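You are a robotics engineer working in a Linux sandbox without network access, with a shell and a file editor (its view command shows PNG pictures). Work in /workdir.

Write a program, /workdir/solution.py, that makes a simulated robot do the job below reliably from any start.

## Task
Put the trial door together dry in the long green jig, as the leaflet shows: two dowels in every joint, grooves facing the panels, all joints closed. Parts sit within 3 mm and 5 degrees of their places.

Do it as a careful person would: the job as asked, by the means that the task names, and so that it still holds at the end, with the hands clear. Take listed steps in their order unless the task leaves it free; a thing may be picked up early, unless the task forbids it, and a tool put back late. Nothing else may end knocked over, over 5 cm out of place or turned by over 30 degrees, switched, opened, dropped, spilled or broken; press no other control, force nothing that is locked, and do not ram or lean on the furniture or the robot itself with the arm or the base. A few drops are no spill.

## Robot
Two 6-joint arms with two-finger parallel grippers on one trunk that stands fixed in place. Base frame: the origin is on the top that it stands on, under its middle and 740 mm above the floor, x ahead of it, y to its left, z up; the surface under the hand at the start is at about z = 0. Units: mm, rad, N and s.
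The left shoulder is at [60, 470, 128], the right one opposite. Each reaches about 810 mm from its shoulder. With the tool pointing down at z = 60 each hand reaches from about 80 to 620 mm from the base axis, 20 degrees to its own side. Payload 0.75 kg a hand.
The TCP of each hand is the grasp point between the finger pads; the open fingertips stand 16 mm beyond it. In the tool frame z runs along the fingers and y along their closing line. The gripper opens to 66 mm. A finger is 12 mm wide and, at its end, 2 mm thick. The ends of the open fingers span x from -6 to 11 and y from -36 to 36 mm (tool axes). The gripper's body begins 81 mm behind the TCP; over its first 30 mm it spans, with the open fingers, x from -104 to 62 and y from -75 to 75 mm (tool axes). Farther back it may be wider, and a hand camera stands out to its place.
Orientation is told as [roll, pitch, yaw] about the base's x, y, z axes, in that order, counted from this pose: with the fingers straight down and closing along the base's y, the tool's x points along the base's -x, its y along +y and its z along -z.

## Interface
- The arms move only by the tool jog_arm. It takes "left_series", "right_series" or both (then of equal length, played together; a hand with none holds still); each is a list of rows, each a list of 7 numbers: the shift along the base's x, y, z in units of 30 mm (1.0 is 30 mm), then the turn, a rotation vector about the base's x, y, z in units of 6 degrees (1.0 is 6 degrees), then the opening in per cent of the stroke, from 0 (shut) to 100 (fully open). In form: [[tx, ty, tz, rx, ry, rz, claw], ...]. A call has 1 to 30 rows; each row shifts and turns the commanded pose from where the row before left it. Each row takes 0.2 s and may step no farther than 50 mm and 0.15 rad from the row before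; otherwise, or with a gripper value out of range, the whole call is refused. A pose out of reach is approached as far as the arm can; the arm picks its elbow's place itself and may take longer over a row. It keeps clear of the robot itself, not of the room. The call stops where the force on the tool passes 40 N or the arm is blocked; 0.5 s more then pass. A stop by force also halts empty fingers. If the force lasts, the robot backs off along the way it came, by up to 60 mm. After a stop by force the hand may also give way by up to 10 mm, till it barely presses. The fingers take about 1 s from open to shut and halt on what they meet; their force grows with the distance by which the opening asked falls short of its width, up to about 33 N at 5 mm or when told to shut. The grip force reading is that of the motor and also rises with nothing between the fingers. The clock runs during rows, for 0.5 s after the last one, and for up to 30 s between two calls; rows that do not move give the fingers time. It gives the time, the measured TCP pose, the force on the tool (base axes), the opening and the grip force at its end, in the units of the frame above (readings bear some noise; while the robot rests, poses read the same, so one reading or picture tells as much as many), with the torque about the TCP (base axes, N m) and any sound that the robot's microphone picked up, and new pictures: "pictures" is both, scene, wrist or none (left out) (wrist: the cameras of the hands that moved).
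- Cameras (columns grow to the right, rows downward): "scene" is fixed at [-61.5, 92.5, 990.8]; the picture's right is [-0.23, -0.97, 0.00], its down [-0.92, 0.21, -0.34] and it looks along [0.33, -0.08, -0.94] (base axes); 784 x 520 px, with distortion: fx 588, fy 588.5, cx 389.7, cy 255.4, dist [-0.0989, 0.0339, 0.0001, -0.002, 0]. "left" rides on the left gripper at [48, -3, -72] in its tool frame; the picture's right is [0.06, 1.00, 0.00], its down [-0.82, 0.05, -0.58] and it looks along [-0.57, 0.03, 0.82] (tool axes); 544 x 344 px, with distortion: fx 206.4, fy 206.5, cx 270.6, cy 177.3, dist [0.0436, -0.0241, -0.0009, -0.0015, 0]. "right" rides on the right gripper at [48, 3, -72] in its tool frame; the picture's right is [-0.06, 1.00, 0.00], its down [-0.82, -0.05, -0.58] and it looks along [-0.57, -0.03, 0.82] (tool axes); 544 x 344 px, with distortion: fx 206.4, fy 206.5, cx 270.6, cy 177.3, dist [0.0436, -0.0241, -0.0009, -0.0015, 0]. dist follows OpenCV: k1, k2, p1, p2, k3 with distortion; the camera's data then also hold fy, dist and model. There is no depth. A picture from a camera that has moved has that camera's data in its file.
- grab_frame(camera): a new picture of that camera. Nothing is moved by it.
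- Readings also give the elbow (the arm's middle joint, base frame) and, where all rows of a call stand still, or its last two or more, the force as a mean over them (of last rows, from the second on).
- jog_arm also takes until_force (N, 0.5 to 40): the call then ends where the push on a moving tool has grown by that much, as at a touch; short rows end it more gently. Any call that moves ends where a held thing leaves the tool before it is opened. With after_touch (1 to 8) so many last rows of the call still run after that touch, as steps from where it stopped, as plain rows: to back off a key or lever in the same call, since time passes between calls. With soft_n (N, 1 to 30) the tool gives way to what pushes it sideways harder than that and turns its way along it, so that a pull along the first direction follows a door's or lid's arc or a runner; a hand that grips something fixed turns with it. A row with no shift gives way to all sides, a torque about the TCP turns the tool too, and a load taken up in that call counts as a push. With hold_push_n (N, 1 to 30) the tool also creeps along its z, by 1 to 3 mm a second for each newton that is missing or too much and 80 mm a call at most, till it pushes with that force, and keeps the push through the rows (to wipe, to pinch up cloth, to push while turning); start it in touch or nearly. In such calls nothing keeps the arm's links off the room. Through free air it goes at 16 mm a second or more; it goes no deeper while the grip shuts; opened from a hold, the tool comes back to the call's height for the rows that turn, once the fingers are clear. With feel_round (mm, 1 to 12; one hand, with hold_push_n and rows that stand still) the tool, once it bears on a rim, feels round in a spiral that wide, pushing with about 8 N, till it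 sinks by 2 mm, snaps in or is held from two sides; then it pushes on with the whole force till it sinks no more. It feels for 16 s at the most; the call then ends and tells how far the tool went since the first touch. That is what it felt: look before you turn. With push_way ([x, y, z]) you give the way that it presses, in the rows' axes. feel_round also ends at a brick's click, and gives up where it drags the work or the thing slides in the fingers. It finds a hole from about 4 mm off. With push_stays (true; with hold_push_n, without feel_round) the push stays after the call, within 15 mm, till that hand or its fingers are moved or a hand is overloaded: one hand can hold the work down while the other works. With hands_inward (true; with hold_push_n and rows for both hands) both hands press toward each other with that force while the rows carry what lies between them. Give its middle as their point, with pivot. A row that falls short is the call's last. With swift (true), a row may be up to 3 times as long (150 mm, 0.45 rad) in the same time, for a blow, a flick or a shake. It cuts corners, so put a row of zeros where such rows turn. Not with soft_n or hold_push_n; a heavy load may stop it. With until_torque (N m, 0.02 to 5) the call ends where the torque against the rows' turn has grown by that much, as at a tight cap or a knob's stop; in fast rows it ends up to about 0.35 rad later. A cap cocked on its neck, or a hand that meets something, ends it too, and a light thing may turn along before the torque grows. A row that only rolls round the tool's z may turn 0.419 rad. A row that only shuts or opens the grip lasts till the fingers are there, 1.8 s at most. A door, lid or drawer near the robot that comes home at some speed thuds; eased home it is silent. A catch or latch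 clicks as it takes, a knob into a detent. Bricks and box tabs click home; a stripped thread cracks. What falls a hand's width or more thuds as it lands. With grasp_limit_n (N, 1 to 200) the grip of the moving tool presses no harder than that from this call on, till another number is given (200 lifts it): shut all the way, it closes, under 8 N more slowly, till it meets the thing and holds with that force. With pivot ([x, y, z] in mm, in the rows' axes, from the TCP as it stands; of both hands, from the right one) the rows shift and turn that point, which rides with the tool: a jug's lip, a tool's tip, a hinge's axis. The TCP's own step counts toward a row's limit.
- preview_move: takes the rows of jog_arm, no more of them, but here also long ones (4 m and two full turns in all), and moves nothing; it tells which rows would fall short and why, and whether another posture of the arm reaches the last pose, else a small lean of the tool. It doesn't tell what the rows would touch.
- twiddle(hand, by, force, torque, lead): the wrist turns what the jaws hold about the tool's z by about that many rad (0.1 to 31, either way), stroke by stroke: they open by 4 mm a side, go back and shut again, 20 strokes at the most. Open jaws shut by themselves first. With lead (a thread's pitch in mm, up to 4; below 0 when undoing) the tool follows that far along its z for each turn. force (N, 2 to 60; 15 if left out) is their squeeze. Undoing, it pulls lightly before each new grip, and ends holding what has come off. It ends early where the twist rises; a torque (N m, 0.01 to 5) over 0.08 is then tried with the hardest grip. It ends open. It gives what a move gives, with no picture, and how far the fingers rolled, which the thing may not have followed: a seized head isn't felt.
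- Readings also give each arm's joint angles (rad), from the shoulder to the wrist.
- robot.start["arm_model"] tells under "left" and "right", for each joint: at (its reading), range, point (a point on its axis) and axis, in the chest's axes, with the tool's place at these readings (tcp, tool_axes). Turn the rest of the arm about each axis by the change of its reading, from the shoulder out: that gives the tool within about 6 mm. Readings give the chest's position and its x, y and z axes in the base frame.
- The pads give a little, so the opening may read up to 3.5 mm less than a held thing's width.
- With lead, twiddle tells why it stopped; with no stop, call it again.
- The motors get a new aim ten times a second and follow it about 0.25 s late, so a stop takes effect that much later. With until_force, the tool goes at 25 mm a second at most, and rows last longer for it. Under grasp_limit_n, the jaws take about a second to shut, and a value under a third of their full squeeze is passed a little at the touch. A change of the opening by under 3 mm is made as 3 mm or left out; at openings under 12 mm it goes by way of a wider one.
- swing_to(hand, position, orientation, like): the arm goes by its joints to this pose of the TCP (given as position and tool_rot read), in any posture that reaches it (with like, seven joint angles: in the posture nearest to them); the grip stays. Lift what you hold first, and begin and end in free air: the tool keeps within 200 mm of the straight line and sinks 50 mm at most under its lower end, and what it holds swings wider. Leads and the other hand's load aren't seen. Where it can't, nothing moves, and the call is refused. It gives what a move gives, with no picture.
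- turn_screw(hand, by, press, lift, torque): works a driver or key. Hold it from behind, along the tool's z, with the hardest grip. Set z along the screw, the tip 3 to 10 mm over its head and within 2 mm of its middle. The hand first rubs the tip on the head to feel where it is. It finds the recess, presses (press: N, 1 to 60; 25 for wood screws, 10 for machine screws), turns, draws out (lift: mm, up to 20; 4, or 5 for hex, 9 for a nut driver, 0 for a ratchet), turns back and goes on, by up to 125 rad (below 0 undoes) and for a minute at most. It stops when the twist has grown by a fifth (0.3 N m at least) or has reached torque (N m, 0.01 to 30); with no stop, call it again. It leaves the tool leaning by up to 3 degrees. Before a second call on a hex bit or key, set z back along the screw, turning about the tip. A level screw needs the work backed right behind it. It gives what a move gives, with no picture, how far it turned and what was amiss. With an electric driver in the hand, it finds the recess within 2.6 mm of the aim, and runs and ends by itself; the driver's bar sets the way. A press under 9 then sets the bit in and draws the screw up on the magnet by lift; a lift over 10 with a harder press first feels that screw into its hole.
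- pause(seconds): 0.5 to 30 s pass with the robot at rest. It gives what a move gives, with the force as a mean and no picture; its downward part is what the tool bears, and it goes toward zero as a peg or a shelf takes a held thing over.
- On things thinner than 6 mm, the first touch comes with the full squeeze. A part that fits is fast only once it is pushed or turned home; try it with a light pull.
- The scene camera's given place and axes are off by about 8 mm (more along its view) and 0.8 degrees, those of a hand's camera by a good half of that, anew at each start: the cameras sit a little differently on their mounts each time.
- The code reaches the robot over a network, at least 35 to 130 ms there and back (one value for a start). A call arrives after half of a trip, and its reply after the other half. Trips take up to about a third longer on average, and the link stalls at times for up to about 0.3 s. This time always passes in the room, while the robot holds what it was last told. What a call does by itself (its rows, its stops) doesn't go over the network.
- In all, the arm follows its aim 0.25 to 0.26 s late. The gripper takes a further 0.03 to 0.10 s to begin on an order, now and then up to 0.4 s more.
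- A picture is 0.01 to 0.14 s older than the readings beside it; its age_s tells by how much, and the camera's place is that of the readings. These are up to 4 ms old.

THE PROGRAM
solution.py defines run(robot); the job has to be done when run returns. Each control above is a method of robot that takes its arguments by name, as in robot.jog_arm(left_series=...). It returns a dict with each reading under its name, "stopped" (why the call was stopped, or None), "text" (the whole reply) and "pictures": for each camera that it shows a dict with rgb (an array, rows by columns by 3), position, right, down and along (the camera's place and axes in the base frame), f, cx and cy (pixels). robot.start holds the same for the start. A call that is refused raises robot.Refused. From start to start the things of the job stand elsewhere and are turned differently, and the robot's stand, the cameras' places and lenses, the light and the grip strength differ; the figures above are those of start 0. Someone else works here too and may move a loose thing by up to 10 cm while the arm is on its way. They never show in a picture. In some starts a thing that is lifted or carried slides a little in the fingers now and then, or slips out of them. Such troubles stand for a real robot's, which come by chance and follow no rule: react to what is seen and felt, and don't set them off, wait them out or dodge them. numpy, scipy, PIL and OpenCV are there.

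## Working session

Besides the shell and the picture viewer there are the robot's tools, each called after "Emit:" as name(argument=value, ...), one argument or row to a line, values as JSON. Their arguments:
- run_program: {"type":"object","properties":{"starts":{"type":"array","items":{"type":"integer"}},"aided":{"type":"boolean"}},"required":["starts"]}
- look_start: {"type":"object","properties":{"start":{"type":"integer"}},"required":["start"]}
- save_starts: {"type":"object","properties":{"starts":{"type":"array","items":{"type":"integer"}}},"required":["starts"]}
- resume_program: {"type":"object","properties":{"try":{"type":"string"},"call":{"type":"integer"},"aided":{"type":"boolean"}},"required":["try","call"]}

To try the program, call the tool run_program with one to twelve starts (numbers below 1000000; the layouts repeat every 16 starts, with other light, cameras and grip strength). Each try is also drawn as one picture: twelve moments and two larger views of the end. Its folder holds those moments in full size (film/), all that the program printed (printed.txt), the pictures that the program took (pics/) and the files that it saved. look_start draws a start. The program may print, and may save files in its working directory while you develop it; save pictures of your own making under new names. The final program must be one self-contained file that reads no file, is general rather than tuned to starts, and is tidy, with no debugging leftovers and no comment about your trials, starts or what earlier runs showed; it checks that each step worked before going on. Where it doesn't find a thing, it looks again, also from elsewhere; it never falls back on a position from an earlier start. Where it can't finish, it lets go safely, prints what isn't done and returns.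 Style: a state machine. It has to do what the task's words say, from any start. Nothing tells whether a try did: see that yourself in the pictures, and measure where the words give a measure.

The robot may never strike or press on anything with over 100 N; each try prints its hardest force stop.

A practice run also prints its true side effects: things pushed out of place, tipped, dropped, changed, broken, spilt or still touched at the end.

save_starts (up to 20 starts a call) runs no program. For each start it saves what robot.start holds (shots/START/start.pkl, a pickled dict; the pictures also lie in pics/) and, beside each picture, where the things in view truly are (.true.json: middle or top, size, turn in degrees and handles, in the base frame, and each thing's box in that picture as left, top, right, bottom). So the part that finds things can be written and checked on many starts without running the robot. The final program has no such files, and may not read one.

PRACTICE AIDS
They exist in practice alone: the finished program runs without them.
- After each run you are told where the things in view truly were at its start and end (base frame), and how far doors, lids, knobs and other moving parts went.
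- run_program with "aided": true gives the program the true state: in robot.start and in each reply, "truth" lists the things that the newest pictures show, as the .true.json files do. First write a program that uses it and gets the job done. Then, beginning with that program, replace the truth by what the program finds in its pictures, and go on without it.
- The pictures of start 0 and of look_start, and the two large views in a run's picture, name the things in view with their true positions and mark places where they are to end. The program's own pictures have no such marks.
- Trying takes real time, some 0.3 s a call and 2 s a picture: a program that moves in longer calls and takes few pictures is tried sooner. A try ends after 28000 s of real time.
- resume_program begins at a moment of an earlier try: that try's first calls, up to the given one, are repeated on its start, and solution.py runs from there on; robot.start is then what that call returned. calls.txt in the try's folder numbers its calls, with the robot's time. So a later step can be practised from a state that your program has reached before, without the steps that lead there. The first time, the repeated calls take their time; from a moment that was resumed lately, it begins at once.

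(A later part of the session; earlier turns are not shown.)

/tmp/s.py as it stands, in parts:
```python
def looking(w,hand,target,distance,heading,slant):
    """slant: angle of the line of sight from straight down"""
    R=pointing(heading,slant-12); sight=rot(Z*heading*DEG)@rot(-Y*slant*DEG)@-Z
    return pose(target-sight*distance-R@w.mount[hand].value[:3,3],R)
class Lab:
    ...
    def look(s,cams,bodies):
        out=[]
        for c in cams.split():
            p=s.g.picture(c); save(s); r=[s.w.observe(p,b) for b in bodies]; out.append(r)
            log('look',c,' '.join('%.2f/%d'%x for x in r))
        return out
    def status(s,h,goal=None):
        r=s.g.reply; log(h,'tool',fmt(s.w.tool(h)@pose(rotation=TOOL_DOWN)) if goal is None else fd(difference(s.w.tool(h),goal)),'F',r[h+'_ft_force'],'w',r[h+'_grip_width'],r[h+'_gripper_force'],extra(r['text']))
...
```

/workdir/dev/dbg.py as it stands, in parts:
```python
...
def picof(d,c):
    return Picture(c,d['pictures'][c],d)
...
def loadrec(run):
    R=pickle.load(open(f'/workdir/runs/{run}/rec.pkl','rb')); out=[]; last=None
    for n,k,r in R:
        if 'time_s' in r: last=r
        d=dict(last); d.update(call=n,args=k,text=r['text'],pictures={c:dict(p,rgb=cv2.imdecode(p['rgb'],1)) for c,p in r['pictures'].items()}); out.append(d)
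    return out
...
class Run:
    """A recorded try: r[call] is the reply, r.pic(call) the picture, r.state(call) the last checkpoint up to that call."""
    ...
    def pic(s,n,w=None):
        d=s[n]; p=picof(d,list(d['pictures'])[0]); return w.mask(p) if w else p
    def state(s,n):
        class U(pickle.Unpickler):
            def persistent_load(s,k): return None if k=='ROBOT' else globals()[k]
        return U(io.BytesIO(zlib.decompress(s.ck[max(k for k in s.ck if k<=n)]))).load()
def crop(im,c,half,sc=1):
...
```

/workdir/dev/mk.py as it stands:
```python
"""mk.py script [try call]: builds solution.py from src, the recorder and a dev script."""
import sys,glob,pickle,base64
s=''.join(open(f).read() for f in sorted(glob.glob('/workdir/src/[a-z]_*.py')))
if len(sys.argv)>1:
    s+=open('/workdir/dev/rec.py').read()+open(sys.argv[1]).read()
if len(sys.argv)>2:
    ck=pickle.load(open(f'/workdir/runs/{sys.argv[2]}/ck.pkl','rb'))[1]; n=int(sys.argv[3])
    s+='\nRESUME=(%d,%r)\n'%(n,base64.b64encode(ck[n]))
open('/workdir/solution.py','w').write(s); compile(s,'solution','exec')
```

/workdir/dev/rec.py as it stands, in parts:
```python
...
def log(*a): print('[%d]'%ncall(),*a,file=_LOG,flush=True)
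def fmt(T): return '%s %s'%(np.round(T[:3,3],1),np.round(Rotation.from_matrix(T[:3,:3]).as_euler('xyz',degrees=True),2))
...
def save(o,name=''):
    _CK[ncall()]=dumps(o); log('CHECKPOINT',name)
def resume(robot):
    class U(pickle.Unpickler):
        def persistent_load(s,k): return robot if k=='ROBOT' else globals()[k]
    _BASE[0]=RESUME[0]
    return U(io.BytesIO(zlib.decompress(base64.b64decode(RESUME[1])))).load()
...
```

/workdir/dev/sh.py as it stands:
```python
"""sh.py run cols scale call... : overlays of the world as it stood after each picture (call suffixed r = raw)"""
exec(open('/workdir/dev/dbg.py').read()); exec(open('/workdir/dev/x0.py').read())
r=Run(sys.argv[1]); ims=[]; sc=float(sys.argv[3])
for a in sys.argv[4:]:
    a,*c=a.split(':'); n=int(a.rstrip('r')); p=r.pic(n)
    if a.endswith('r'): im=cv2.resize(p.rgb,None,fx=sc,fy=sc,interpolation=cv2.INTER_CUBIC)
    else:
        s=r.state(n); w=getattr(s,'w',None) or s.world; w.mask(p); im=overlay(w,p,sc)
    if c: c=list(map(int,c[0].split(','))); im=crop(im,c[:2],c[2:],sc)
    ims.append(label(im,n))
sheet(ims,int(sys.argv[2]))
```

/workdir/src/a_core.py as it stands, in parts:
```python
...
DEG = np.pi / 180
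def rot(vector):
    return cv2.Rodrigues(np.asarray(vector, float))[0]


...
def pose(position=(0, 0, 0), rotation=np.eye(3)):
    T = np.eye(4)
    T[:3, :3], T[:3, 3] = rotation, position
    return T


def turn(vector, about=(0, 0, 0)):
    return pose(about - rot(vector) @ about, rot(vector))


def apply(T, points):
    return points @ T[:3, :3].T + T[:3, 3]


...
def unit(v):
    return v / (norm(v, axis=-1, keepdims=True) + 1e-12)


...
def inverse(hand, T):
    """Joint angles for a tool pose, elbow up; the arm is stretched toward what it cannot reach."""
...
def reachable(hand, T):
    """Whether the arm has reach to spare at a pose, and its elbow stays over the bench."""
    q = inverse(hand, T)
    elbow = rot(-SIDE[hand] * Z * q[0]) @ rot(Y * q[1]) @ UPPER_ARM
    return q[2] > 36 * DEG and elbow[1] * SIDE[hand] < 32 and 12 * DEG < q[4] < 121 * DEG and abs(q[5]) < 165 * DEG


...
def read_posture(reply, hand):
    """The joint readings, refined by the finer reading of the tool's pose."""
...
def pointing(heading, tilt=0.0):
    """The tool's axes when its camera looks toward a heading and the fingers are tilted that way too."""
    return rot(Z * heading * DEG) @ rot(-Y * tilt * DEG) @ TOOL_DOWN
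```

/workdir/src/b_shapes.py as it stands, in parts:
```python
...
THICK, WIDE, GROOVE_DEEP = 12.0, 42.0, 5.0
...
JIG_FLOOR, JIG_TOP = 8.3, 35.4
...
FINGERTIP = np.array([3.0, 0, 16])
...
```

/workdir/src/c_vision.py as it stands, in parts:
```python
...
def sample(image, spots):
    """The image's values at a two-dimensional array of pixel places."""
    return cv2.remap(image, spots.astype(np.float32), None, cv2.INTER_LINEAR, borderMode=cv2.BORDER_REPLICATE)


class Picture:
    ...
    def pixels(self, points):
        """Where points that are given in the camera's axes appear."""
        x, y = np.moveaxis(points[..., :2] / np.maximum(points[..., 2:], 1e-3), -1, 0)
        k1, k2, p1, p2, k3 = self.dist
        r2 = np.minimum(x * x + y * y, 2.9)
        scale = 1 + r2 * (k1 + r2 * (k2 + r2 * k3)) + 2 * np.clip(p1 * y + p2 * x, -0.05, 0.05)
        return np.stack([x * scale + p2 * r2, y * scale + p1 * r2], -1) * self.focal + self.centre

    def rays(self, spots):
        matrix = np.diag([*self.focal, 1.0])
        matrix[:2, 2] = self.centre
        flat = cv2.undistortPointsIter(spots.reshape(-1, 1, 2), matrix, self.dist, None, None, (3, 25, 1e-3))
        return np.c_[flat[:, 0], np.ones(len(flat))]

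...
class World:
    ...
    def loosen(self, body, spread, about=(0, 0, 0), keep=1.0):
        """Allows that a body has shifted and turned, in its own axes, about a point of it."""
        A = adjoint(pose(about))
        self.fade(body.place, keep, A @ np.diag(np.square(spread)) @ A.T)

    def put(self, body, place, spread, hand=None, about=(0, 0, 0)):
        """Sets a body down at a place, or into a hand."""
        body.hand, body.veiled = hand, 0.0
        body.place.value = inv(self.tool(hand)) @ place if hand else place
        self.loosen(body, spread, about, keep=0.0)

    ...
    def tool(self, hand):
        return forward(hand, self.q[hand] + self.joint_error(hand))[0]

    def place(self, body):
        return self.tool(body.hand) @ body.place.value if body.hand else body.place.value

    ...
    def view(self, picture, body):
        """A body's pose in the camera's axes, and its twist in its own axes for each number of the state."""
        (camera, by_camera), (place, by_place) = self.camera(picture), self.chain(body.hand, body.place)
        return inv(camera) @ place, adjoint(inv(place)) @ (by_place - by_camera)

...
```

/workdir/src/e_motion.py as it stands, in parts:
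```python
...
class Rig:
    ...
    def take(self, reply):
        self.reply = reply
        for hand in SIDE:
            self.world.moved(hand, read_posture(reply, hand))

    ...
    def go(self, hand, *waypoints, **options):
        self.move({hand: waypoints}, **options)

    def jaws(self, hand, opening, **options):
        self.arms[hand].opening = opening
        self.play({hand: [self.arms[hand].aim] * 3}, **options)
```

View /workdir/pics/a.png

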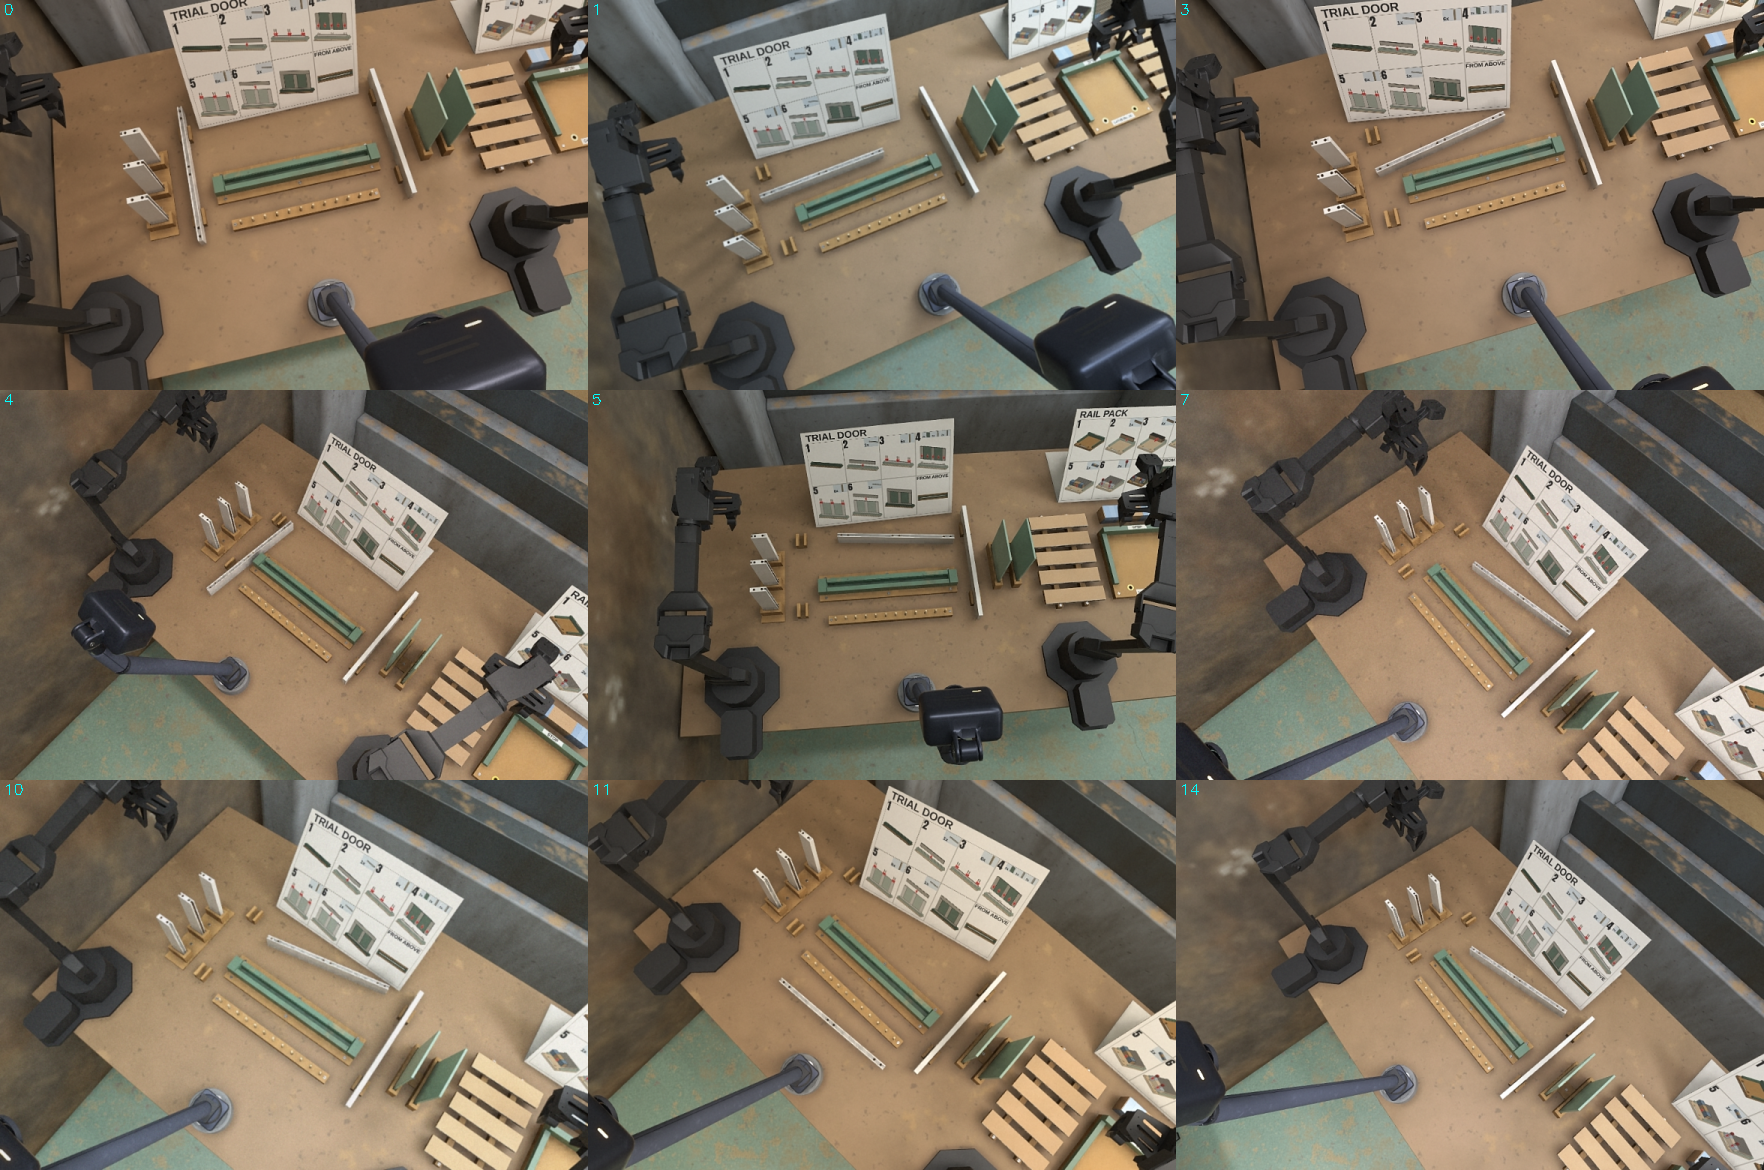

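```bash
cd /workdir && cat > /tmp/v.py <<'E'
exec(open('/workdir/dev/dbg.py').read())
from scipy.optimize import least_squares
C={5:((588,390),[(801,433),(954,419),(951,514),(816,527)]),4:((0,390),[(331,433),(448,509),(398,591),(297,516)]),1:((588,0),[(714,52),(886,14),(900,121),(756,159)]),
7:((1176,390),[(1527,446),(1648,549),(1587,620),(1483,526)]),10:((0,780),[(312,809),(463,898),(406,990),(277,906)]),11:((588,780),[(890,786),(1049,868),(994,961),(860,886)]),14:((1176,780),[(1534,841),(1651,939),(1591,1009),(1489,919)])}
for S,(o,c) in C.items():
    R=loadrec(f'007_start{S}'); p=picof(R[4],'scene'); c=(np.array(c)-o)/.75
    def f(x):
        T=pose((x[0],x[1],0),rot(Z*x[2])@rot(Y*x[3])); P=apply(T,np.array([(0,.5,1),(0,-.5,1),(0,-.5,0),(0,.5,0)])*(1,x[4],x[5]))
        return (p.pixels(apply(inv(p.told),P))-c).ravel()
    r=least_squares(f,[500,50,0,.4,400,280]); x=r.x; print(S,x[:2],x[2:4]/DEG,x[4:],np.abs(r.fun).max(),'min x',x[0]-abs(np.sin(x[2]))*x[4]/2)
    if S==5:
        for q in [(681,736),(693,560)]:
            ray=p.rays((np.array([q])-o)/.75)[0]@p.told[:3,:3].T; print('bench edge',p.told[:3,3]-ray*p.told[2,3]/ray[2])
    if S==10:
        for q in [(227,808),(120,890)]:
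            ray=p.rays((np.array([q])-o)/.75)[0]@p.told[:3,:3].T; print('bench edge',p.told[:3,3]-ray*p.told[2,3]/ray[2])
E
python3 /tmp/v.py; python3 /tmp/t.py 7 | tail -22
```

```text
5 [514.47  31.67] [ 1.68 31.8 ] [421.5  301.82] 0.26260376017611264 min x 508.3116550188148
bench edge [-83.65 630.92   0.  ]
bench edge [429.96 620.81   0.  ]
4 [552.42 -15.64] [ 0.06 28.29] [408.8 313.2] 1.4052835105370036 min x 552.1875740840447
1 [499.48 101.93] [-7.36 31.86] [421.81 307.41] 1.0846236352402627 min x 472.47370674708384
7 [547.6   98.24] [ 2.44 31.59] [431.52 288.16] 4.614262828280516 min x 538.4031853034493
10 [550.51  22.37] [-1.04 31.29] [433.   295.43] 2.9692591983383636 min x 546.5661102890518
bench edge [766.8  610.89   0.  ]
bench edge [320.24 661.52  -0.  ]
11 [518.22  63.74] [12.94 33.76] [431.2  295.08] 2.645024684892064 min x 469.94889790344575
14 [563.16  46.  ] [ 3.87 32.55] [431.2  284.61] 4.129349959698061 min x 548.6016650394558
[[0.9  0.94 0.63 0.6  0.97 0.92 0.98 0.96 0.72 0.7  0.91 0.87 0.75 0.71]
 [0.   0.   0.69 0.52 0.8  0.   0.   0.   0.84 0.42 0.75 0.54 0.   0.  ]] [[557. 398. 273. 183. 276.  52. 733. 317. 576. 442. 270. 350. 257. 170.]
 [  0.   0. 108.  54.  55.   0.   0.   0. 132.  52. 142. 148.   0.   0.]]
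7 [318.3  98.8   0. ] [-0.2 -0.  -0.3] t=7 2 3 2 [] ['+', 'M', 'M'] [7.6, 7.7]
[ 24.  351.   19.4] [-99.7 -10.5   0.2] [0.2 0.  0. ]
[ 12. 346.  42.] [133.4 -42.6   2.5] [-0.1 -1.5 10.5]
[ 12. 346.  42.] [  46.7 -248.5    5.4] [-0.2  0.3 90. ]
[ 12.    42.   180.05] [-54.9 333.2   8. ] [ 0.  -0.3  0.5]
[ 12.    42.   180.05] [ 92.2 329.3  11.6] [  0.6  -0.1 176.3]
[ 12.    42.   180.05] [ 19.4 332.8   9. ] [  0.    0.1 179.8]
[  5. 118. 188.] [  29.6 -316.7    6.5] [-0.2  1.  89.9]
[  5. 118. 188.] [  30.2 -373.9    6.4] [-0.3 -1.2 90. ]
[array([-0.85, -0.34,  0.32,  2.31,  0.39, -3.54]), array([-1.58, -0.11, -0.49,  2.66,  2.85,  4.9 ])]
```

```bash
cd /workdir
sed -i 's/s.ck\[max(k for k in s.ck if k<=n)\]/s.ck[max([k for k in s.ck if k<=n] or [min(s.ck)])]/' dev/dbg.py; python3 dev/sh.py 008_start0 2 3 18:300,90,150,90 27:272,90,150,90 33:272,90,150,90 33r:272,90,150,90 38r:272,90,150,90 15:272,90,150,90 && echo ok
```

```text
ok
```

View /workdir/pics/a.png

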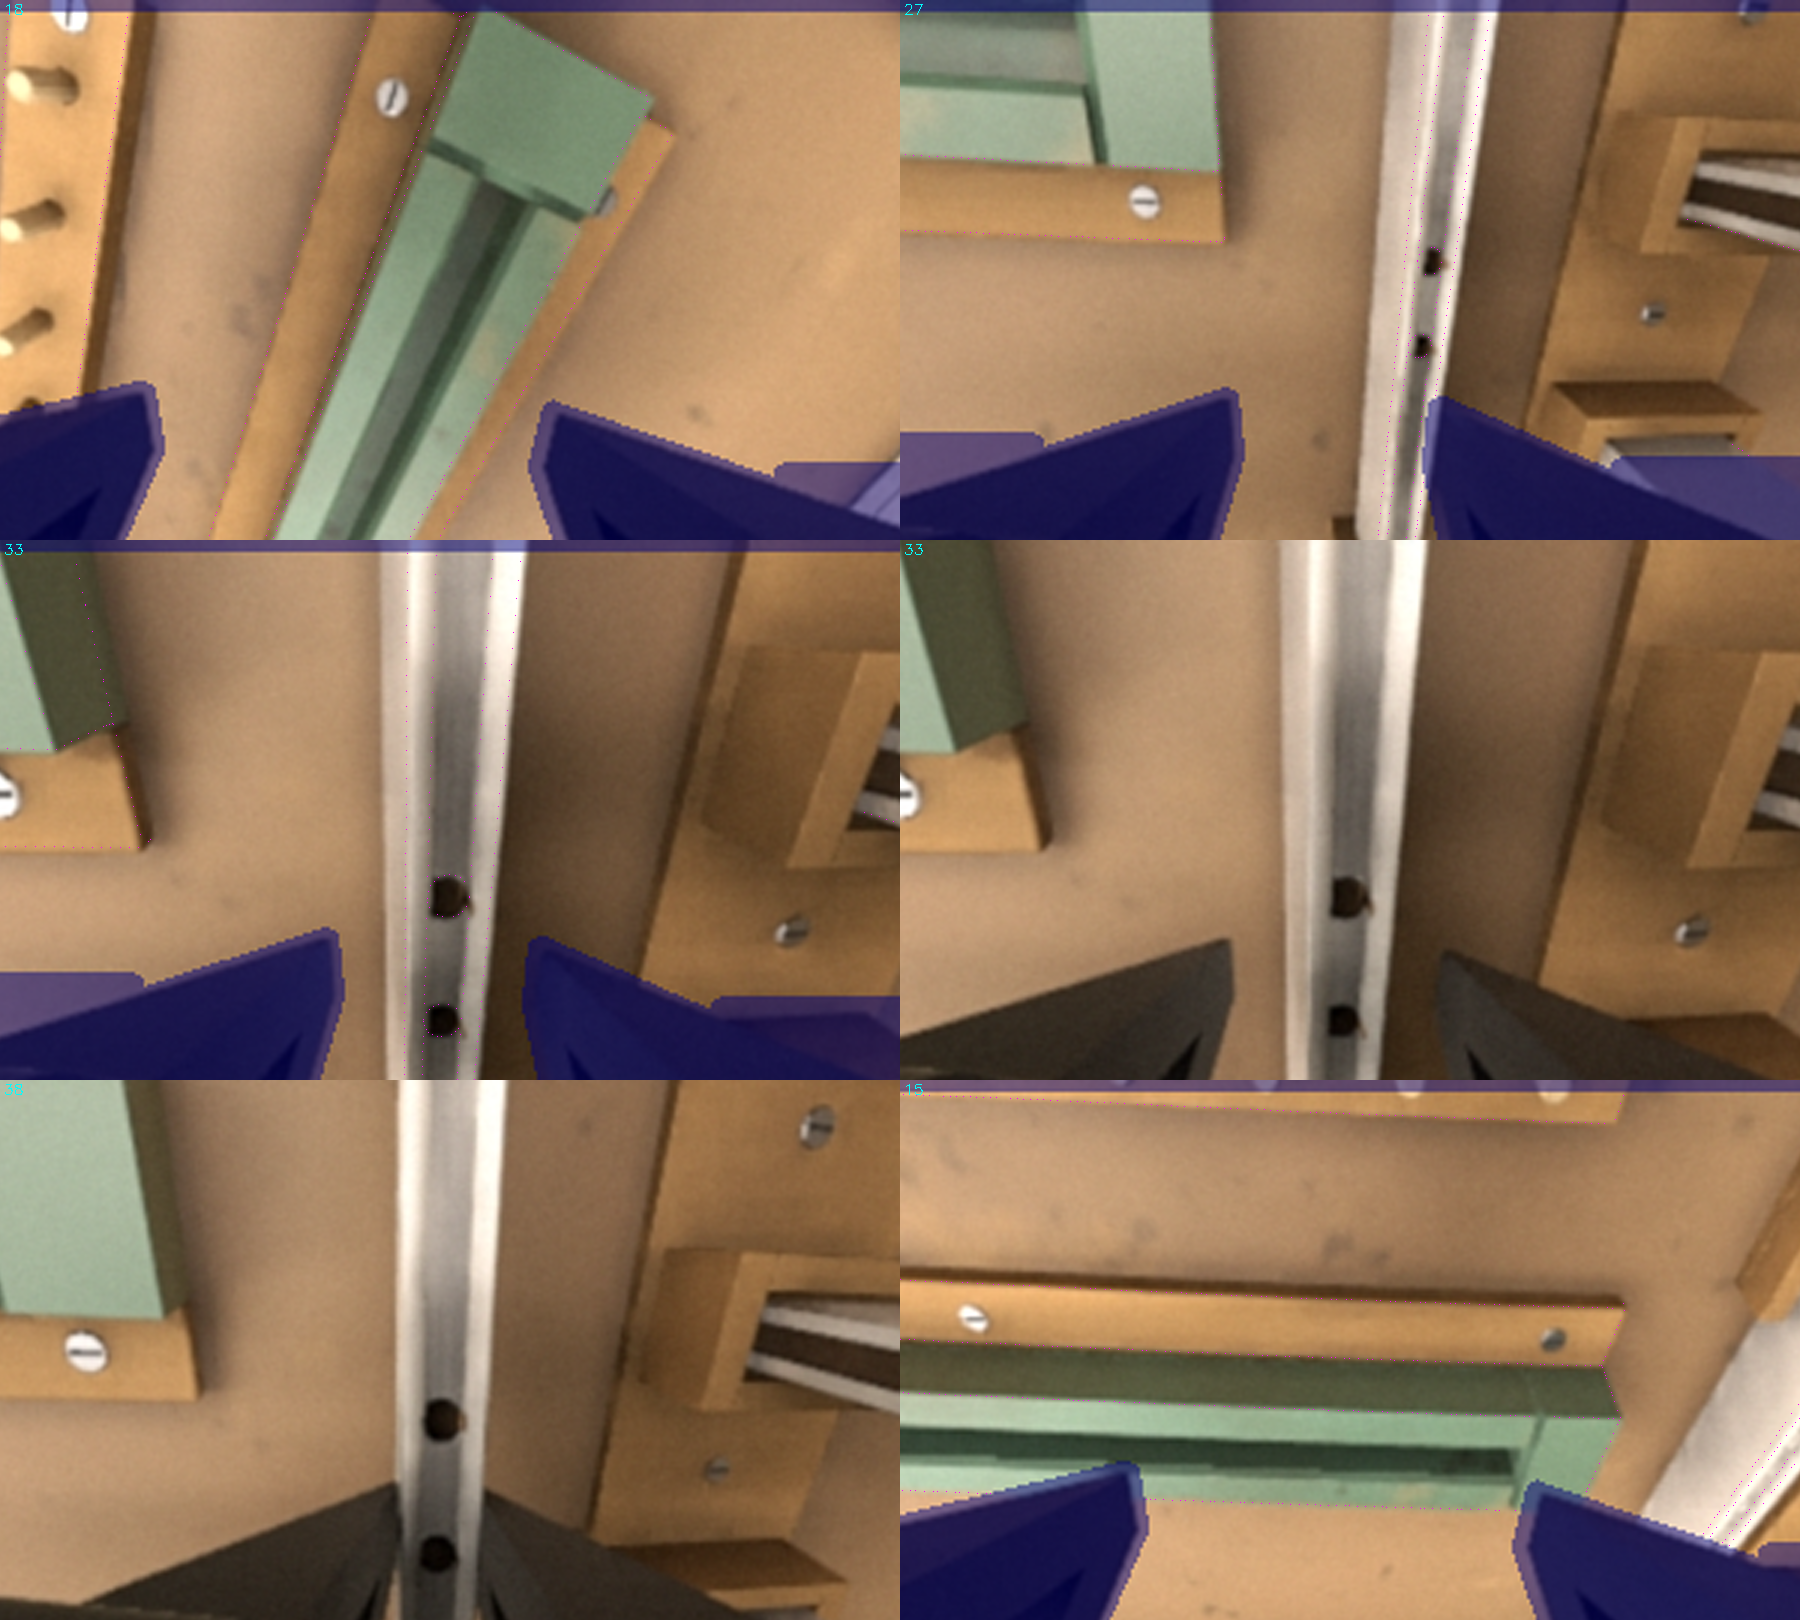

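```bash
cd /workdir && cat > dev/x1.py <<'E'
@recorded
def run(robot):
    s=resume(robot); g,w=s.g,s.w; g.take(robot.start)
    rail=s.lower
    def grasp(up): return w.place(rail)@pose((0,-6,WIDE-10+up),rot(-Y*8*DEG)@pointing(-90))@pose(-FINGERTIP)
    g.jaws('left',0); s.status('left',grasp(0))
    w.put(rail,w.tool('left')@inv(grasp(0))@w.place(rail)@turn(-Y*8*DEG,np.array([0,0,WIDE-10])),(.5,1.5,1.5,.02,.05,.01),'left',(0,0,WIDE-8))
    T=w.tool('left'); g.go('left',pose(Z*25)@T,step=8); s.status('left')
    g.go('left',pose(Z*190)@T); s.status('left')
    s.look('left right',[rail]); log('held',fmt(rail.place.value))
    def seat(up): return w.place(s.jig)@pose(Z*(JIG_FLOOR+up))@inv(rail.place.value)
    g.go('left',pose((-60,-110,190))@T,pose(Y*110)@seat(180),seat(70),seat(45)); s.status('left',seat(45))
    w.loosen(rail,(.1,.3,.3,.01,.01,.003),(0,0,WIDE-8))
    s.look('left right',[rail,s.jig,s.rack]); log('held',fmt(rail.place.value)); save(s,'over jig')
    g.go('left',seat(31),step=5); s.status('left',seat(31))
    s.look('left right',[rail,s.jig,s.rack]); log('held',fmt(rail.place.value)); s.status('left',seat(31))
    for up in (22,12,4,0,-4):
        g.go('left',seat(up),step=3); s.status('left',seat(up))
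    s.look('left right',[rail,s.jig,s.rack])
    g.jaws('left',30); w.put(rail,w.place(rail),(.5,.5,2,.005,.02,.003)); s.status('left')
    g.go('left',pose(Z*40)@w.tool('left'))
    g.arms['left'].opening=66
    s.look('left right',[rail,s.jig,s.rack]); log('rail',fmt(inv(w.place(s.jig))@w.place(rail))); save(s,'rail in')
    J=w.place(s.jig)
    for t,d,hd,sl in [((0,152,48),105,-90,0),((0,152,48),110,-90,25),((0,152,48),110,0,20),((0,152,48),110,0,50),((0,0,48),110,-90,50),((0,0,48),110,-60,65),((-100,70,30),115,-60,65),((-100,70,30),115,-20,40)]:
        G=looking(w,'left',apply(J,np.array(t)),d,hd,sl); log(reachable('left',G),G[:3,3])
        g.go('left',pose(Z*25)@w.tool('left'),pose(Z*25)@G,G); s.look('left',[rail,s.jig,s.rack])
E
cat dev/x0.py dev/x1.py > /tmp/s.py; python3 dev/mk.py /tmp/s.py 008_start0 34
```

```text
(no output)
```

Emit:
resume_program(
  try="008_start0",
  call=34,
)

```text
start 0: the program ran to its end; ended at 100 s after 36 calls; force stops 0; side effects: none; picture: runs/009_start0/film.png
truly, at the start (base frame, mm): 
truly, at the end (base frame, mm): 
~^^^^^^^^^^^^^^^^^^^^^^^^^^^^^^^^^^^^^^^^^^^^^^^^^
  File "solution.py", line 820, in go
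    self.move({hand: waypoints}, **options)
    ~~~~~~~~~^^^^^^^^^^^^^^^^^^^^^^^^^^^^^^
  File "solution.py", line 815, in move
    raise Trouble("a move was cut short")
<run_path>.Trouble: a move was cut short
```

```bash
cd /workdir && grep -v CHECKPOINT runs/009_start0/log.txt | cut -c1-200 | head -56; head -3 runs/009_start0/calls.txt;  tail -3 runs/009_start0/calls.txt
```

```text
[35] left tool [ 0.06 -2.23 -0.57 -0.45 -0.29  0.17] F [2.6, -4.6, 1.2] w 11.4 33.3 []
[36] left tool [370.1 246.3  68.3] [8.76 1.22 1.9 ] F [-5.0, 1.0, -9.8] w 11.5 33.4 []
[37] left tool [374.2 247.2 239.7] [8.56 0.31 1.39] F [-6.6, 5.7, -6.1] w 11.3 33.2 []
[38] look left 0.84/450
[39] look right 0.92/130
[39] held [ 2.9 -1.  47.3] [169.76  -1.8   90.04]
[41] left tool [ -2.78  -0.24 -11.18   1.16   1.02   0.  ] F [7.4, -16.5, 0.5] w 11.3 32.8 []
[42] look left 0.63/354 0.83/278 0.87/108
[43] look right 0.81/311 0.49/250 0.73/117
[43] held [ 2.6 -0.4 47.6] [169.57  -1.14  89.97]
[44] left tool [-0.64 -0.26 -8.67  0.75  0.37 -0.2 ] F [7.4, -18.2, 0.0] w 11.3 32.8 []
[45] look left 0.70/433 0.81/312 0.86/103
[46] look right 0.79/239 0.40/242 0.74/116
[46] held [ 2.6 -0.3 47.6] [169.44  -1.08  90.02]
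[46] left tool [-0.73 -0.47 -8.8   0.57  0.31 -0.27] F [7.4, -18.2, 0.0] w 11.3 32.8 []
[47] left tool [ 0.03  1.11 -9.06  0.94  0.27  0.15] F [8.4, -18.0, 0.4] w 11.3 33.2 []
[48] left tool [ 0.26 -0.29 -2.75  0.43  0.42  0.13] F [6.7, -14.5, 0.2] w 11.3 33.4 []
[49] left tool [-0.08 -0.08 -3.87  0.29  0.03 -0.02] F [8.3, -17.3, 1.6] w 11.3 33.1 []
[50] left tool [-0.16  0.11  0.08  0.16  0.   -0.01] F [7.3, -14.7, 3.7] w 11.2 32.9 []
[51] left tool [ 0.04 -0.44  4.06 -0.13 -0.22 -0.02] F [6.4, -13.8, 5.7] w 11.3 33.2 []
[52] look left 0.51/269 0.80/229 0.88/89
[53] look right 0.89/214 0.57/210 0.76/113
[54] left tool [322.6 -12.4  55.9] [  1.49  10.07 -89.02] F [6.2, -11.5, 1.2] w 30.2 0.1 []
[56] look left 0.81/284 0.87/408 0.87/106
[57] look right 0.96/272 0.64/300 0.73/113
[57] rail [ 1.1 -1.   6.8] [-0.19 -0.83  0.08]
[57] True [320.75 120.35  67.54]
[59] look left 0.70/271 0.87/511 0.86/155
[59] True [320.84 133.06  83.8 ]
[61] look left 0.59/232 0.81/427 0.78/167
[61] True [342.32 152.41  82.03]
[63] look left 0.84/411 0.96/544 0.00/0
[63] True [323.04 152.27  88.6 ]
[65] look left 0.90/414 0.15/151 0.00/0
[65] True [322.88  -2.69  88.64]
[67] look left 0.69/168 0.80/287 0.81/121
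[67] False [318.98   6.74  88.11]
[69] look left 0.84/316 0.34/170 0.50/109
[69] True [215.78  79.1   72.04]
[70] Traceback (most recent call last):
  File "solution.py", line 871, in run
    try: main(Recorder(robot))
         ~~~~^^^^^^^^^^^^^^^^^
  File "solution.py", line 945, in run
    g.go('left',pose(Z*25)@w.tool('left'),pose(Z*25)@G,G); s.look('left',[rail,s.jig,s.rack])
    ~~~~^^^^^^^^^^^^^^^^^^^^^^^^^^^^^^^^^^^^^^^^^^^^^^^^^
  File "solution.py", line 820, in go
    self.move({hand: waypoints}, **options)
    ~~~~~~~~~^^^^^^^^^^^^^^^^^^^^^^^^^^^^^^
  File "solution.py", line 815, in move
    raise Trouble("a move was cut short")
<run_path>.Trouble: a move was cut short

[70] real 44.583744525909424
1 1.0 s jog_arm
2 2.5 s swing_to
3 4.9 s swing_to
68 98.0 s jog_arm
69 98.1 s grab_frame
70 99.8 s jog_arm
```

```bash
cd /workdir && python3 dev/sh.py 009_start0 3 4 59r:272,75,75,65 61r:272,75,75,65 63r:280,75,75,65 65r:280,85,75,65 67r:272,75,75,65 69r:272,85,75,65 && echo ok
cat > dev/jt.py <<'E'
"""joint table: command minus measurement after every call"""
exec(open('/workdir/dev/dbg.py').read()); exec(open('/workdir/dev/x0.py').read())
def table(name,hand):
    r=Run(name); out=[]; last=None
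    for n in sorted(r.ck):
        s=r.state(n); g=getattr(s,'g',None) or s.rig; q=read_posture(r[n],hand); c=inverse(hand,g.arms[hand].aim)
        if last is None or np.abs(q-last).max()>0: out.append((n,q,c,r[n],g.arms[hand]))
        last=q
    return out
if __name__=='__main__':
    last=0
    for n,q,c,d,a in table(sys.argv[1],sys.argv[2]):
        print(n,'q',np.round(q/DEG,1),'dq',np.round((q-last)/DEG,1),'c-q',np.round((c-q)/DEG,2)); last=q
E
python3 dev/jt.py 008_start0 left; python3 dev/jt.py 009_start0 left
```

```text
ok
25 q [ 40.1  30.9  39.6  -3.6 108.8  17.9] dq [ 40.1  30.9  39.6  -3.6 108.8  17.9] c-q [ 0.08 -0.35 -0.79 -0.02  0.16  0.23]
27 q [44.  14.8 91.9 -9.4 77.9 44.2] dq [  3.9 -16.1  52.3  -5.8 -30.9  26.3] c-q [ 0.02  0.02 -0.42 -0.39  0.36  0.3 ]
30 q [ 41.   14.8 101.  -10.5  68.8  42.2] dq [-3.  -0.1  9.1 -1.1 -9.  -2. ] c-q [-0.2  -0.18  0.05  0.01  0.01 -0.03]
33 q [ 40.9  16.9 103.  -10.7  64.9  42.7] dq [-0.1  2.2  2.  -0.2 -4.   0.5] c-q [-0.12 -0.14  0.09 -0.12 -0.14  0.47]
38 q [ 42.2  17.4  96.8 -10.   75.3  43.7] dq [ 1.3  0.4 -6.2  0.7 10.4  1. ] c-q [ 1.24 -2.28 -2.41  0.27 -0.84  0.61]
38 q [40.9  9.3 76.6 -9.9 98.7 39.2] dq [40.9  9.3 76.6 -9.9 98.7 39.2] c-q [-0.09 -0.55 -0.69 -0.29 -0.04 -0.17]
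42 q [ 65.8  56.7  25.8  -9.3 106.3 -27. ] dq [ 25.   47.4 -50.8   0.5   7.6 -66.2] c-q [ 0.08 -3.68  1.07 -0.1  -0.63  0.16]
45 q [ 65.6  56.3  28.7  -9.3 103.6 -27.2] dq [-0.3 -0.4  2.9  0.  -2.7 -0.2] c-q [-0.18 -3.3   0.6  -0.14 -0.3  -0.09]
52 q [ 65.6  54.6  36.2  -9.2  97.  -26.3] dq [-0.  -1.7  7.5  0.1 -6.6  1. ] c-q [ 0.11 -2.59  0.95  0.25 -0.82  0.18]
56 q [ 65.7  57.2  23.7  -9.4 106.8 -27.2] dq [  0.1   2.6 -12.5  -0.2   9.8  -1. ] c-q [ 0.01 -1.56  1.33 -0.23 -1.03 -0.04]
59 q [ 58.3  27.   84.4 -10.4  77.6 -32.1] dq [ -7.3 -30.1  60.7  -1.  -29.2  -4.8] c-q [-0.06 -0.25 -0.24 -0.08  0.24  0.29]
61 q [ 50.2  12.6 103.3   7.3  53.8 -47.6] dq [ -8.1 -14.5  19.   17.6 -23.8 -15.5] c-q [-0.04 -0.52  0.54 -0.08 -0.38  0.29]
63 q [ 53.4  14.9  99.9 -10.8  59.4  54.5] dq [  3.2   2.3  -3.4 -18.    5.6 102. ] c-q [ 0.09 -0.36 -0.01 -0.09 -0.11  0.2 ]
65 q [ 68.1   8.  116.8 -51.6  47.8  97. ] dq [ 14.7  -6.9  16.9 -40.8 -11.6  42.5] c-q [ 0.2  -0.08  0.01 -0.19  0.04  0.02]
67 q [ 55.   22.8  94.2  34.1  36.3 -62.8] dq [ -13.1   14.8  -22.7   85.7  -11.6 -159.7] c-q [-0.04 -0.28  0.12  0.03 -0.33  0.28]
69 q [ 63.5  16.4 113.8  26.2  -1.8 -28.8] dq [  8.5  -6.5  19.6  -7.9 -38.1  34. ] c-q [  -0.29   -0.22   -0.13 -191.21    3.48  190.69]
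```

View /workdir/pics/a.png

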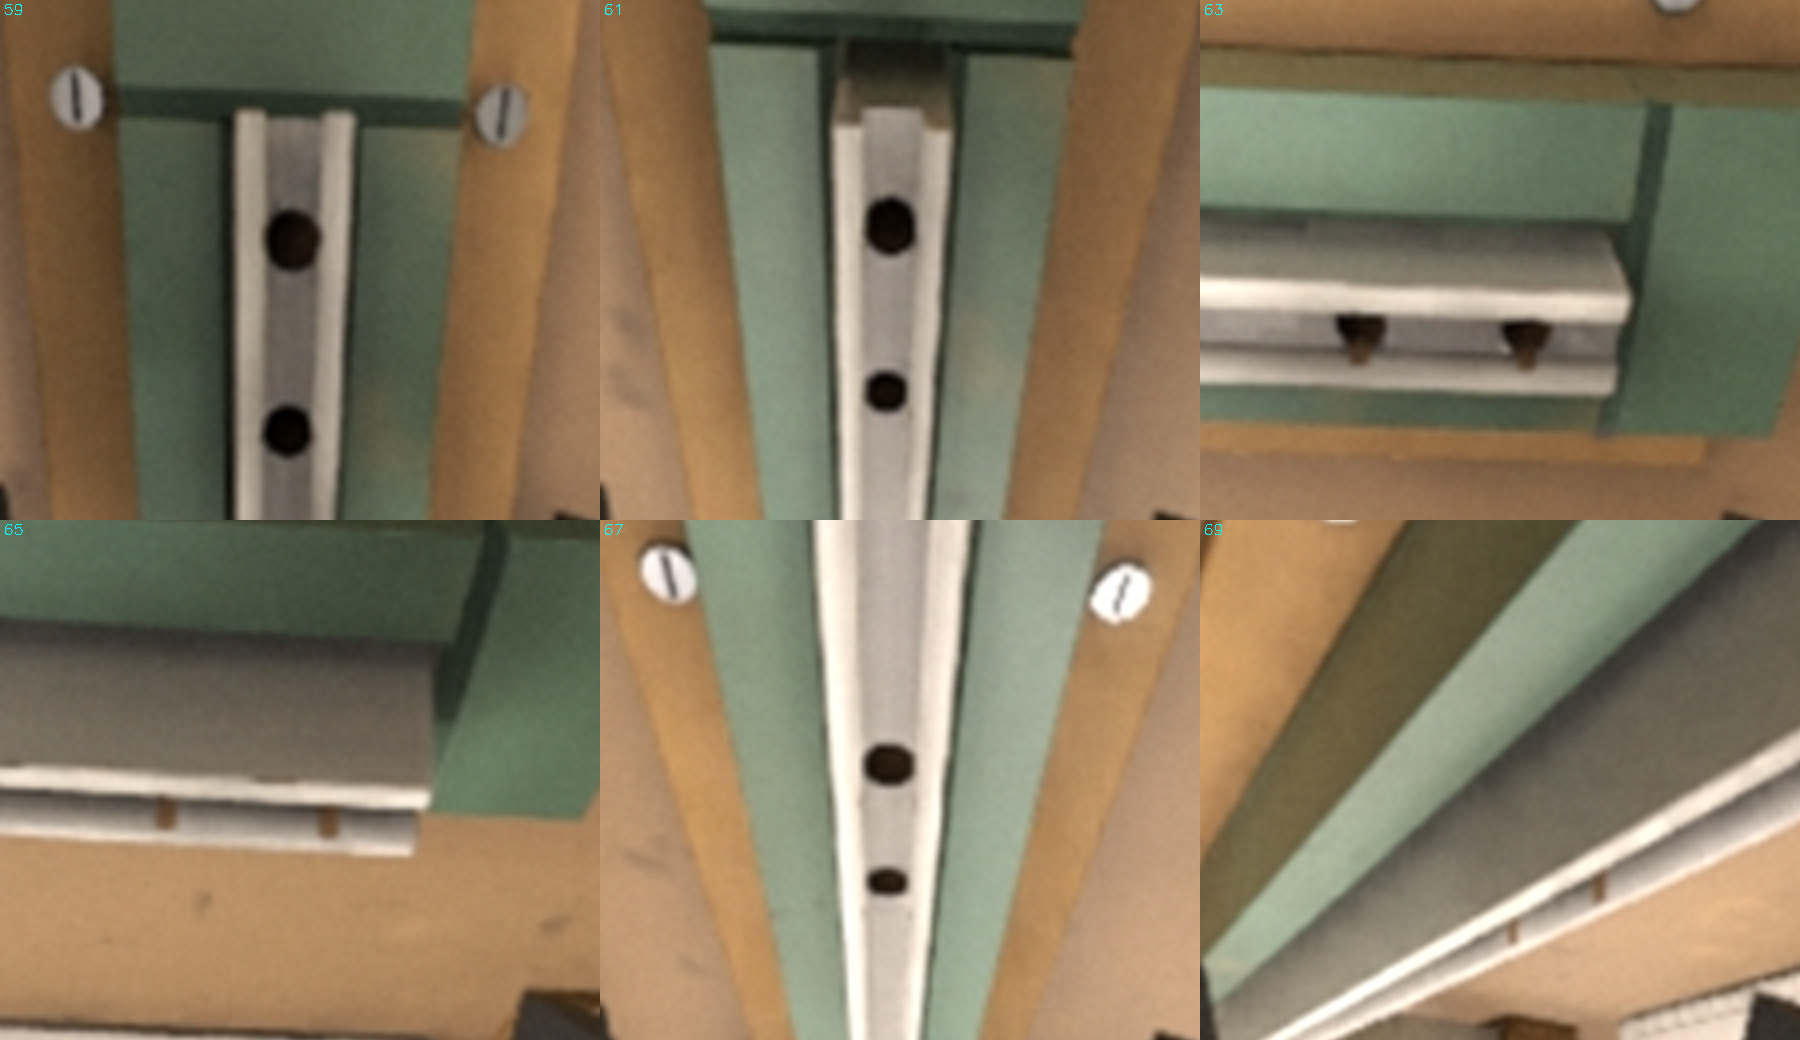

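```bash
cd /workdir && cat > /tmp/v.py <<'E'
exec(open('/workdir/dev/dbg.py').read()); exec(open('/workdir/dev/x0.py').read())
r=Run('009_start0')
def cam(n):
    s=r.state(n); p=r.pic(n,s.w); return p,inv(s.w.view(p,s.jig)[0])
def blob(p,c):
    g=p.rgb.astype(float).mean(2); y,x=np.mgrid[:344,:544]; m=((x-c[0])**2+(y-c[1])**2<100)&(g<85); return np.array([x[m].mean(),y[m].mean()]),m.sum()
def tri(obs):
    A=np.zeros((3,3));b=np.zeros(3)
    for n,u in obs:
        p,T=cam(n); d=unit(p.rays(np.array([u],float))[0]@T[:3,:3].T); M=np.eye(3)-np.outer(d,d); A+=M;b+=M@T[:3,3]
    return np.linalg.solve(A,b)
def at(n,u,z):
    p,T=cam(n); d=p.rays(np.array([u],float))[0]@T[:3,:3].T; return T[:3,3]+d*(z-T[2,3])/d[2]
O={59:(197,10,0,0),61:(197,10,600,0),63:(205,10,1200,0),65:(205,20,0,520),67:(197,10,600,520),69:(197,20,1200,520)}
def U(n,x,y): o=O[n]; return np.array([(x-o[2]+.5)/4-.5+o[0],(y-o[3]+.5)/4-.5+o[1]])
for a,b in (((293,240),(890,225)),((287,432),(886,391))):
    o=[(59,blob(cam(59)[0],U(59,*a))[0]),(61,blob(cam(61)[0],U(61,*b))[0])]; print('hole',tri(o))
print('floor end',tri([(59,U(59,294,119)),(61,U(61,892,107))]))
print('top corner',tri([(59,U(59,237,111)),(61,U(61,833,126)),(63,U(63,1631,297)),(65,U(65,436,792))]))
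print('top corner',tri([(59,U(59,354,114)),(61,U(61,951,128)),(63,U(63,1611,395)),(65,U(65,412,855))]))
print('inner corner',tri([(59,U(59,266,111)),(61,U(61,862,126)),(63,U(63,1626,323)),(65,U(65,430,809))]))
print('inner corner',tri([(59,U(59,325,113)),(61,U(61,922,128)),(63,U(63,1616,371)),(65,U(65,417,841))]))
for a in ((889,764),(887,882)): print([at(67,blob(cam(67)[0],U(67,*a))[0],z) for z in (43,44,45)])
for n in (59,61,63,65,67): s=r.state(n); print(fmt(inv(s.w.place(s.jig))@s.w.place(s.lower)))
p,T=cam(59); c=at(59,blob(p,U(59,293,240))[0],44)
for ax,off in ((X,0*Y),(Y,0*Y),(X,-10*Y+4*Z)):
    t=np.arange(-7,7.1,.5); print(np.int32(sample(p.sharp,p.pixels(apply(inv(T),c+off+t[:,None]*ax))[None])[0].mean(1)))
E
python3 /tmp/v.py
```

```text
hole [  0.83 161.25  48.29]
hole [  0.83 141.1   48.34]
floor end [  0.78 172.33  47.79]
top corner [ -5.1  172.72  53.5 ]
top corner [  6.56 172.64  53.08]
inner corner [ -2.23 172.75  53.41]
inner corner [  3.63 172.65  53.2 ]
[array([ 1.33,  4.6 , 43.  ]), array([ 1.34,  5.64, 44.  ]), array([ 1.36,  6.69, 45.  ])]
[array([  1.34, -16.79,  43.  ]), array([  1.36, -15.47,  44.  ]), array([  1.38, -14.14,  45.  ])]
[ 1.1 -1.   6.8] [-0.19 -0.83  0.08]
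[ 1.3 -0.6  6.9] [-0.13 -1.16  0.07]
[ 1.3 -0.6  6.9] [-0.11 -1.27  0.08]
[ 1.6 -0.7  7.4] [ 0.16 -1.37  0.  ]
[ 1.4 -0.6  7.5] [ 0.22 -1.06  0.  ]
[ 44  86 129 150 153 151 141 106  55  15   5   6   8  10  13  16  18  19  20  24  51  98 139 159 166 166 146 101  58]
[92 92 92 91 92 94 92 75 40 17 14 14 13 13 13 10  9  8  8 19 52 83 93 93 90 91 91 92 91]
[ 34  67 120 157 164 160 152 137 114  96  92  95  96  96  94  93  94  96  97 100 113 131 144 152 160 154 112  61  45]
```

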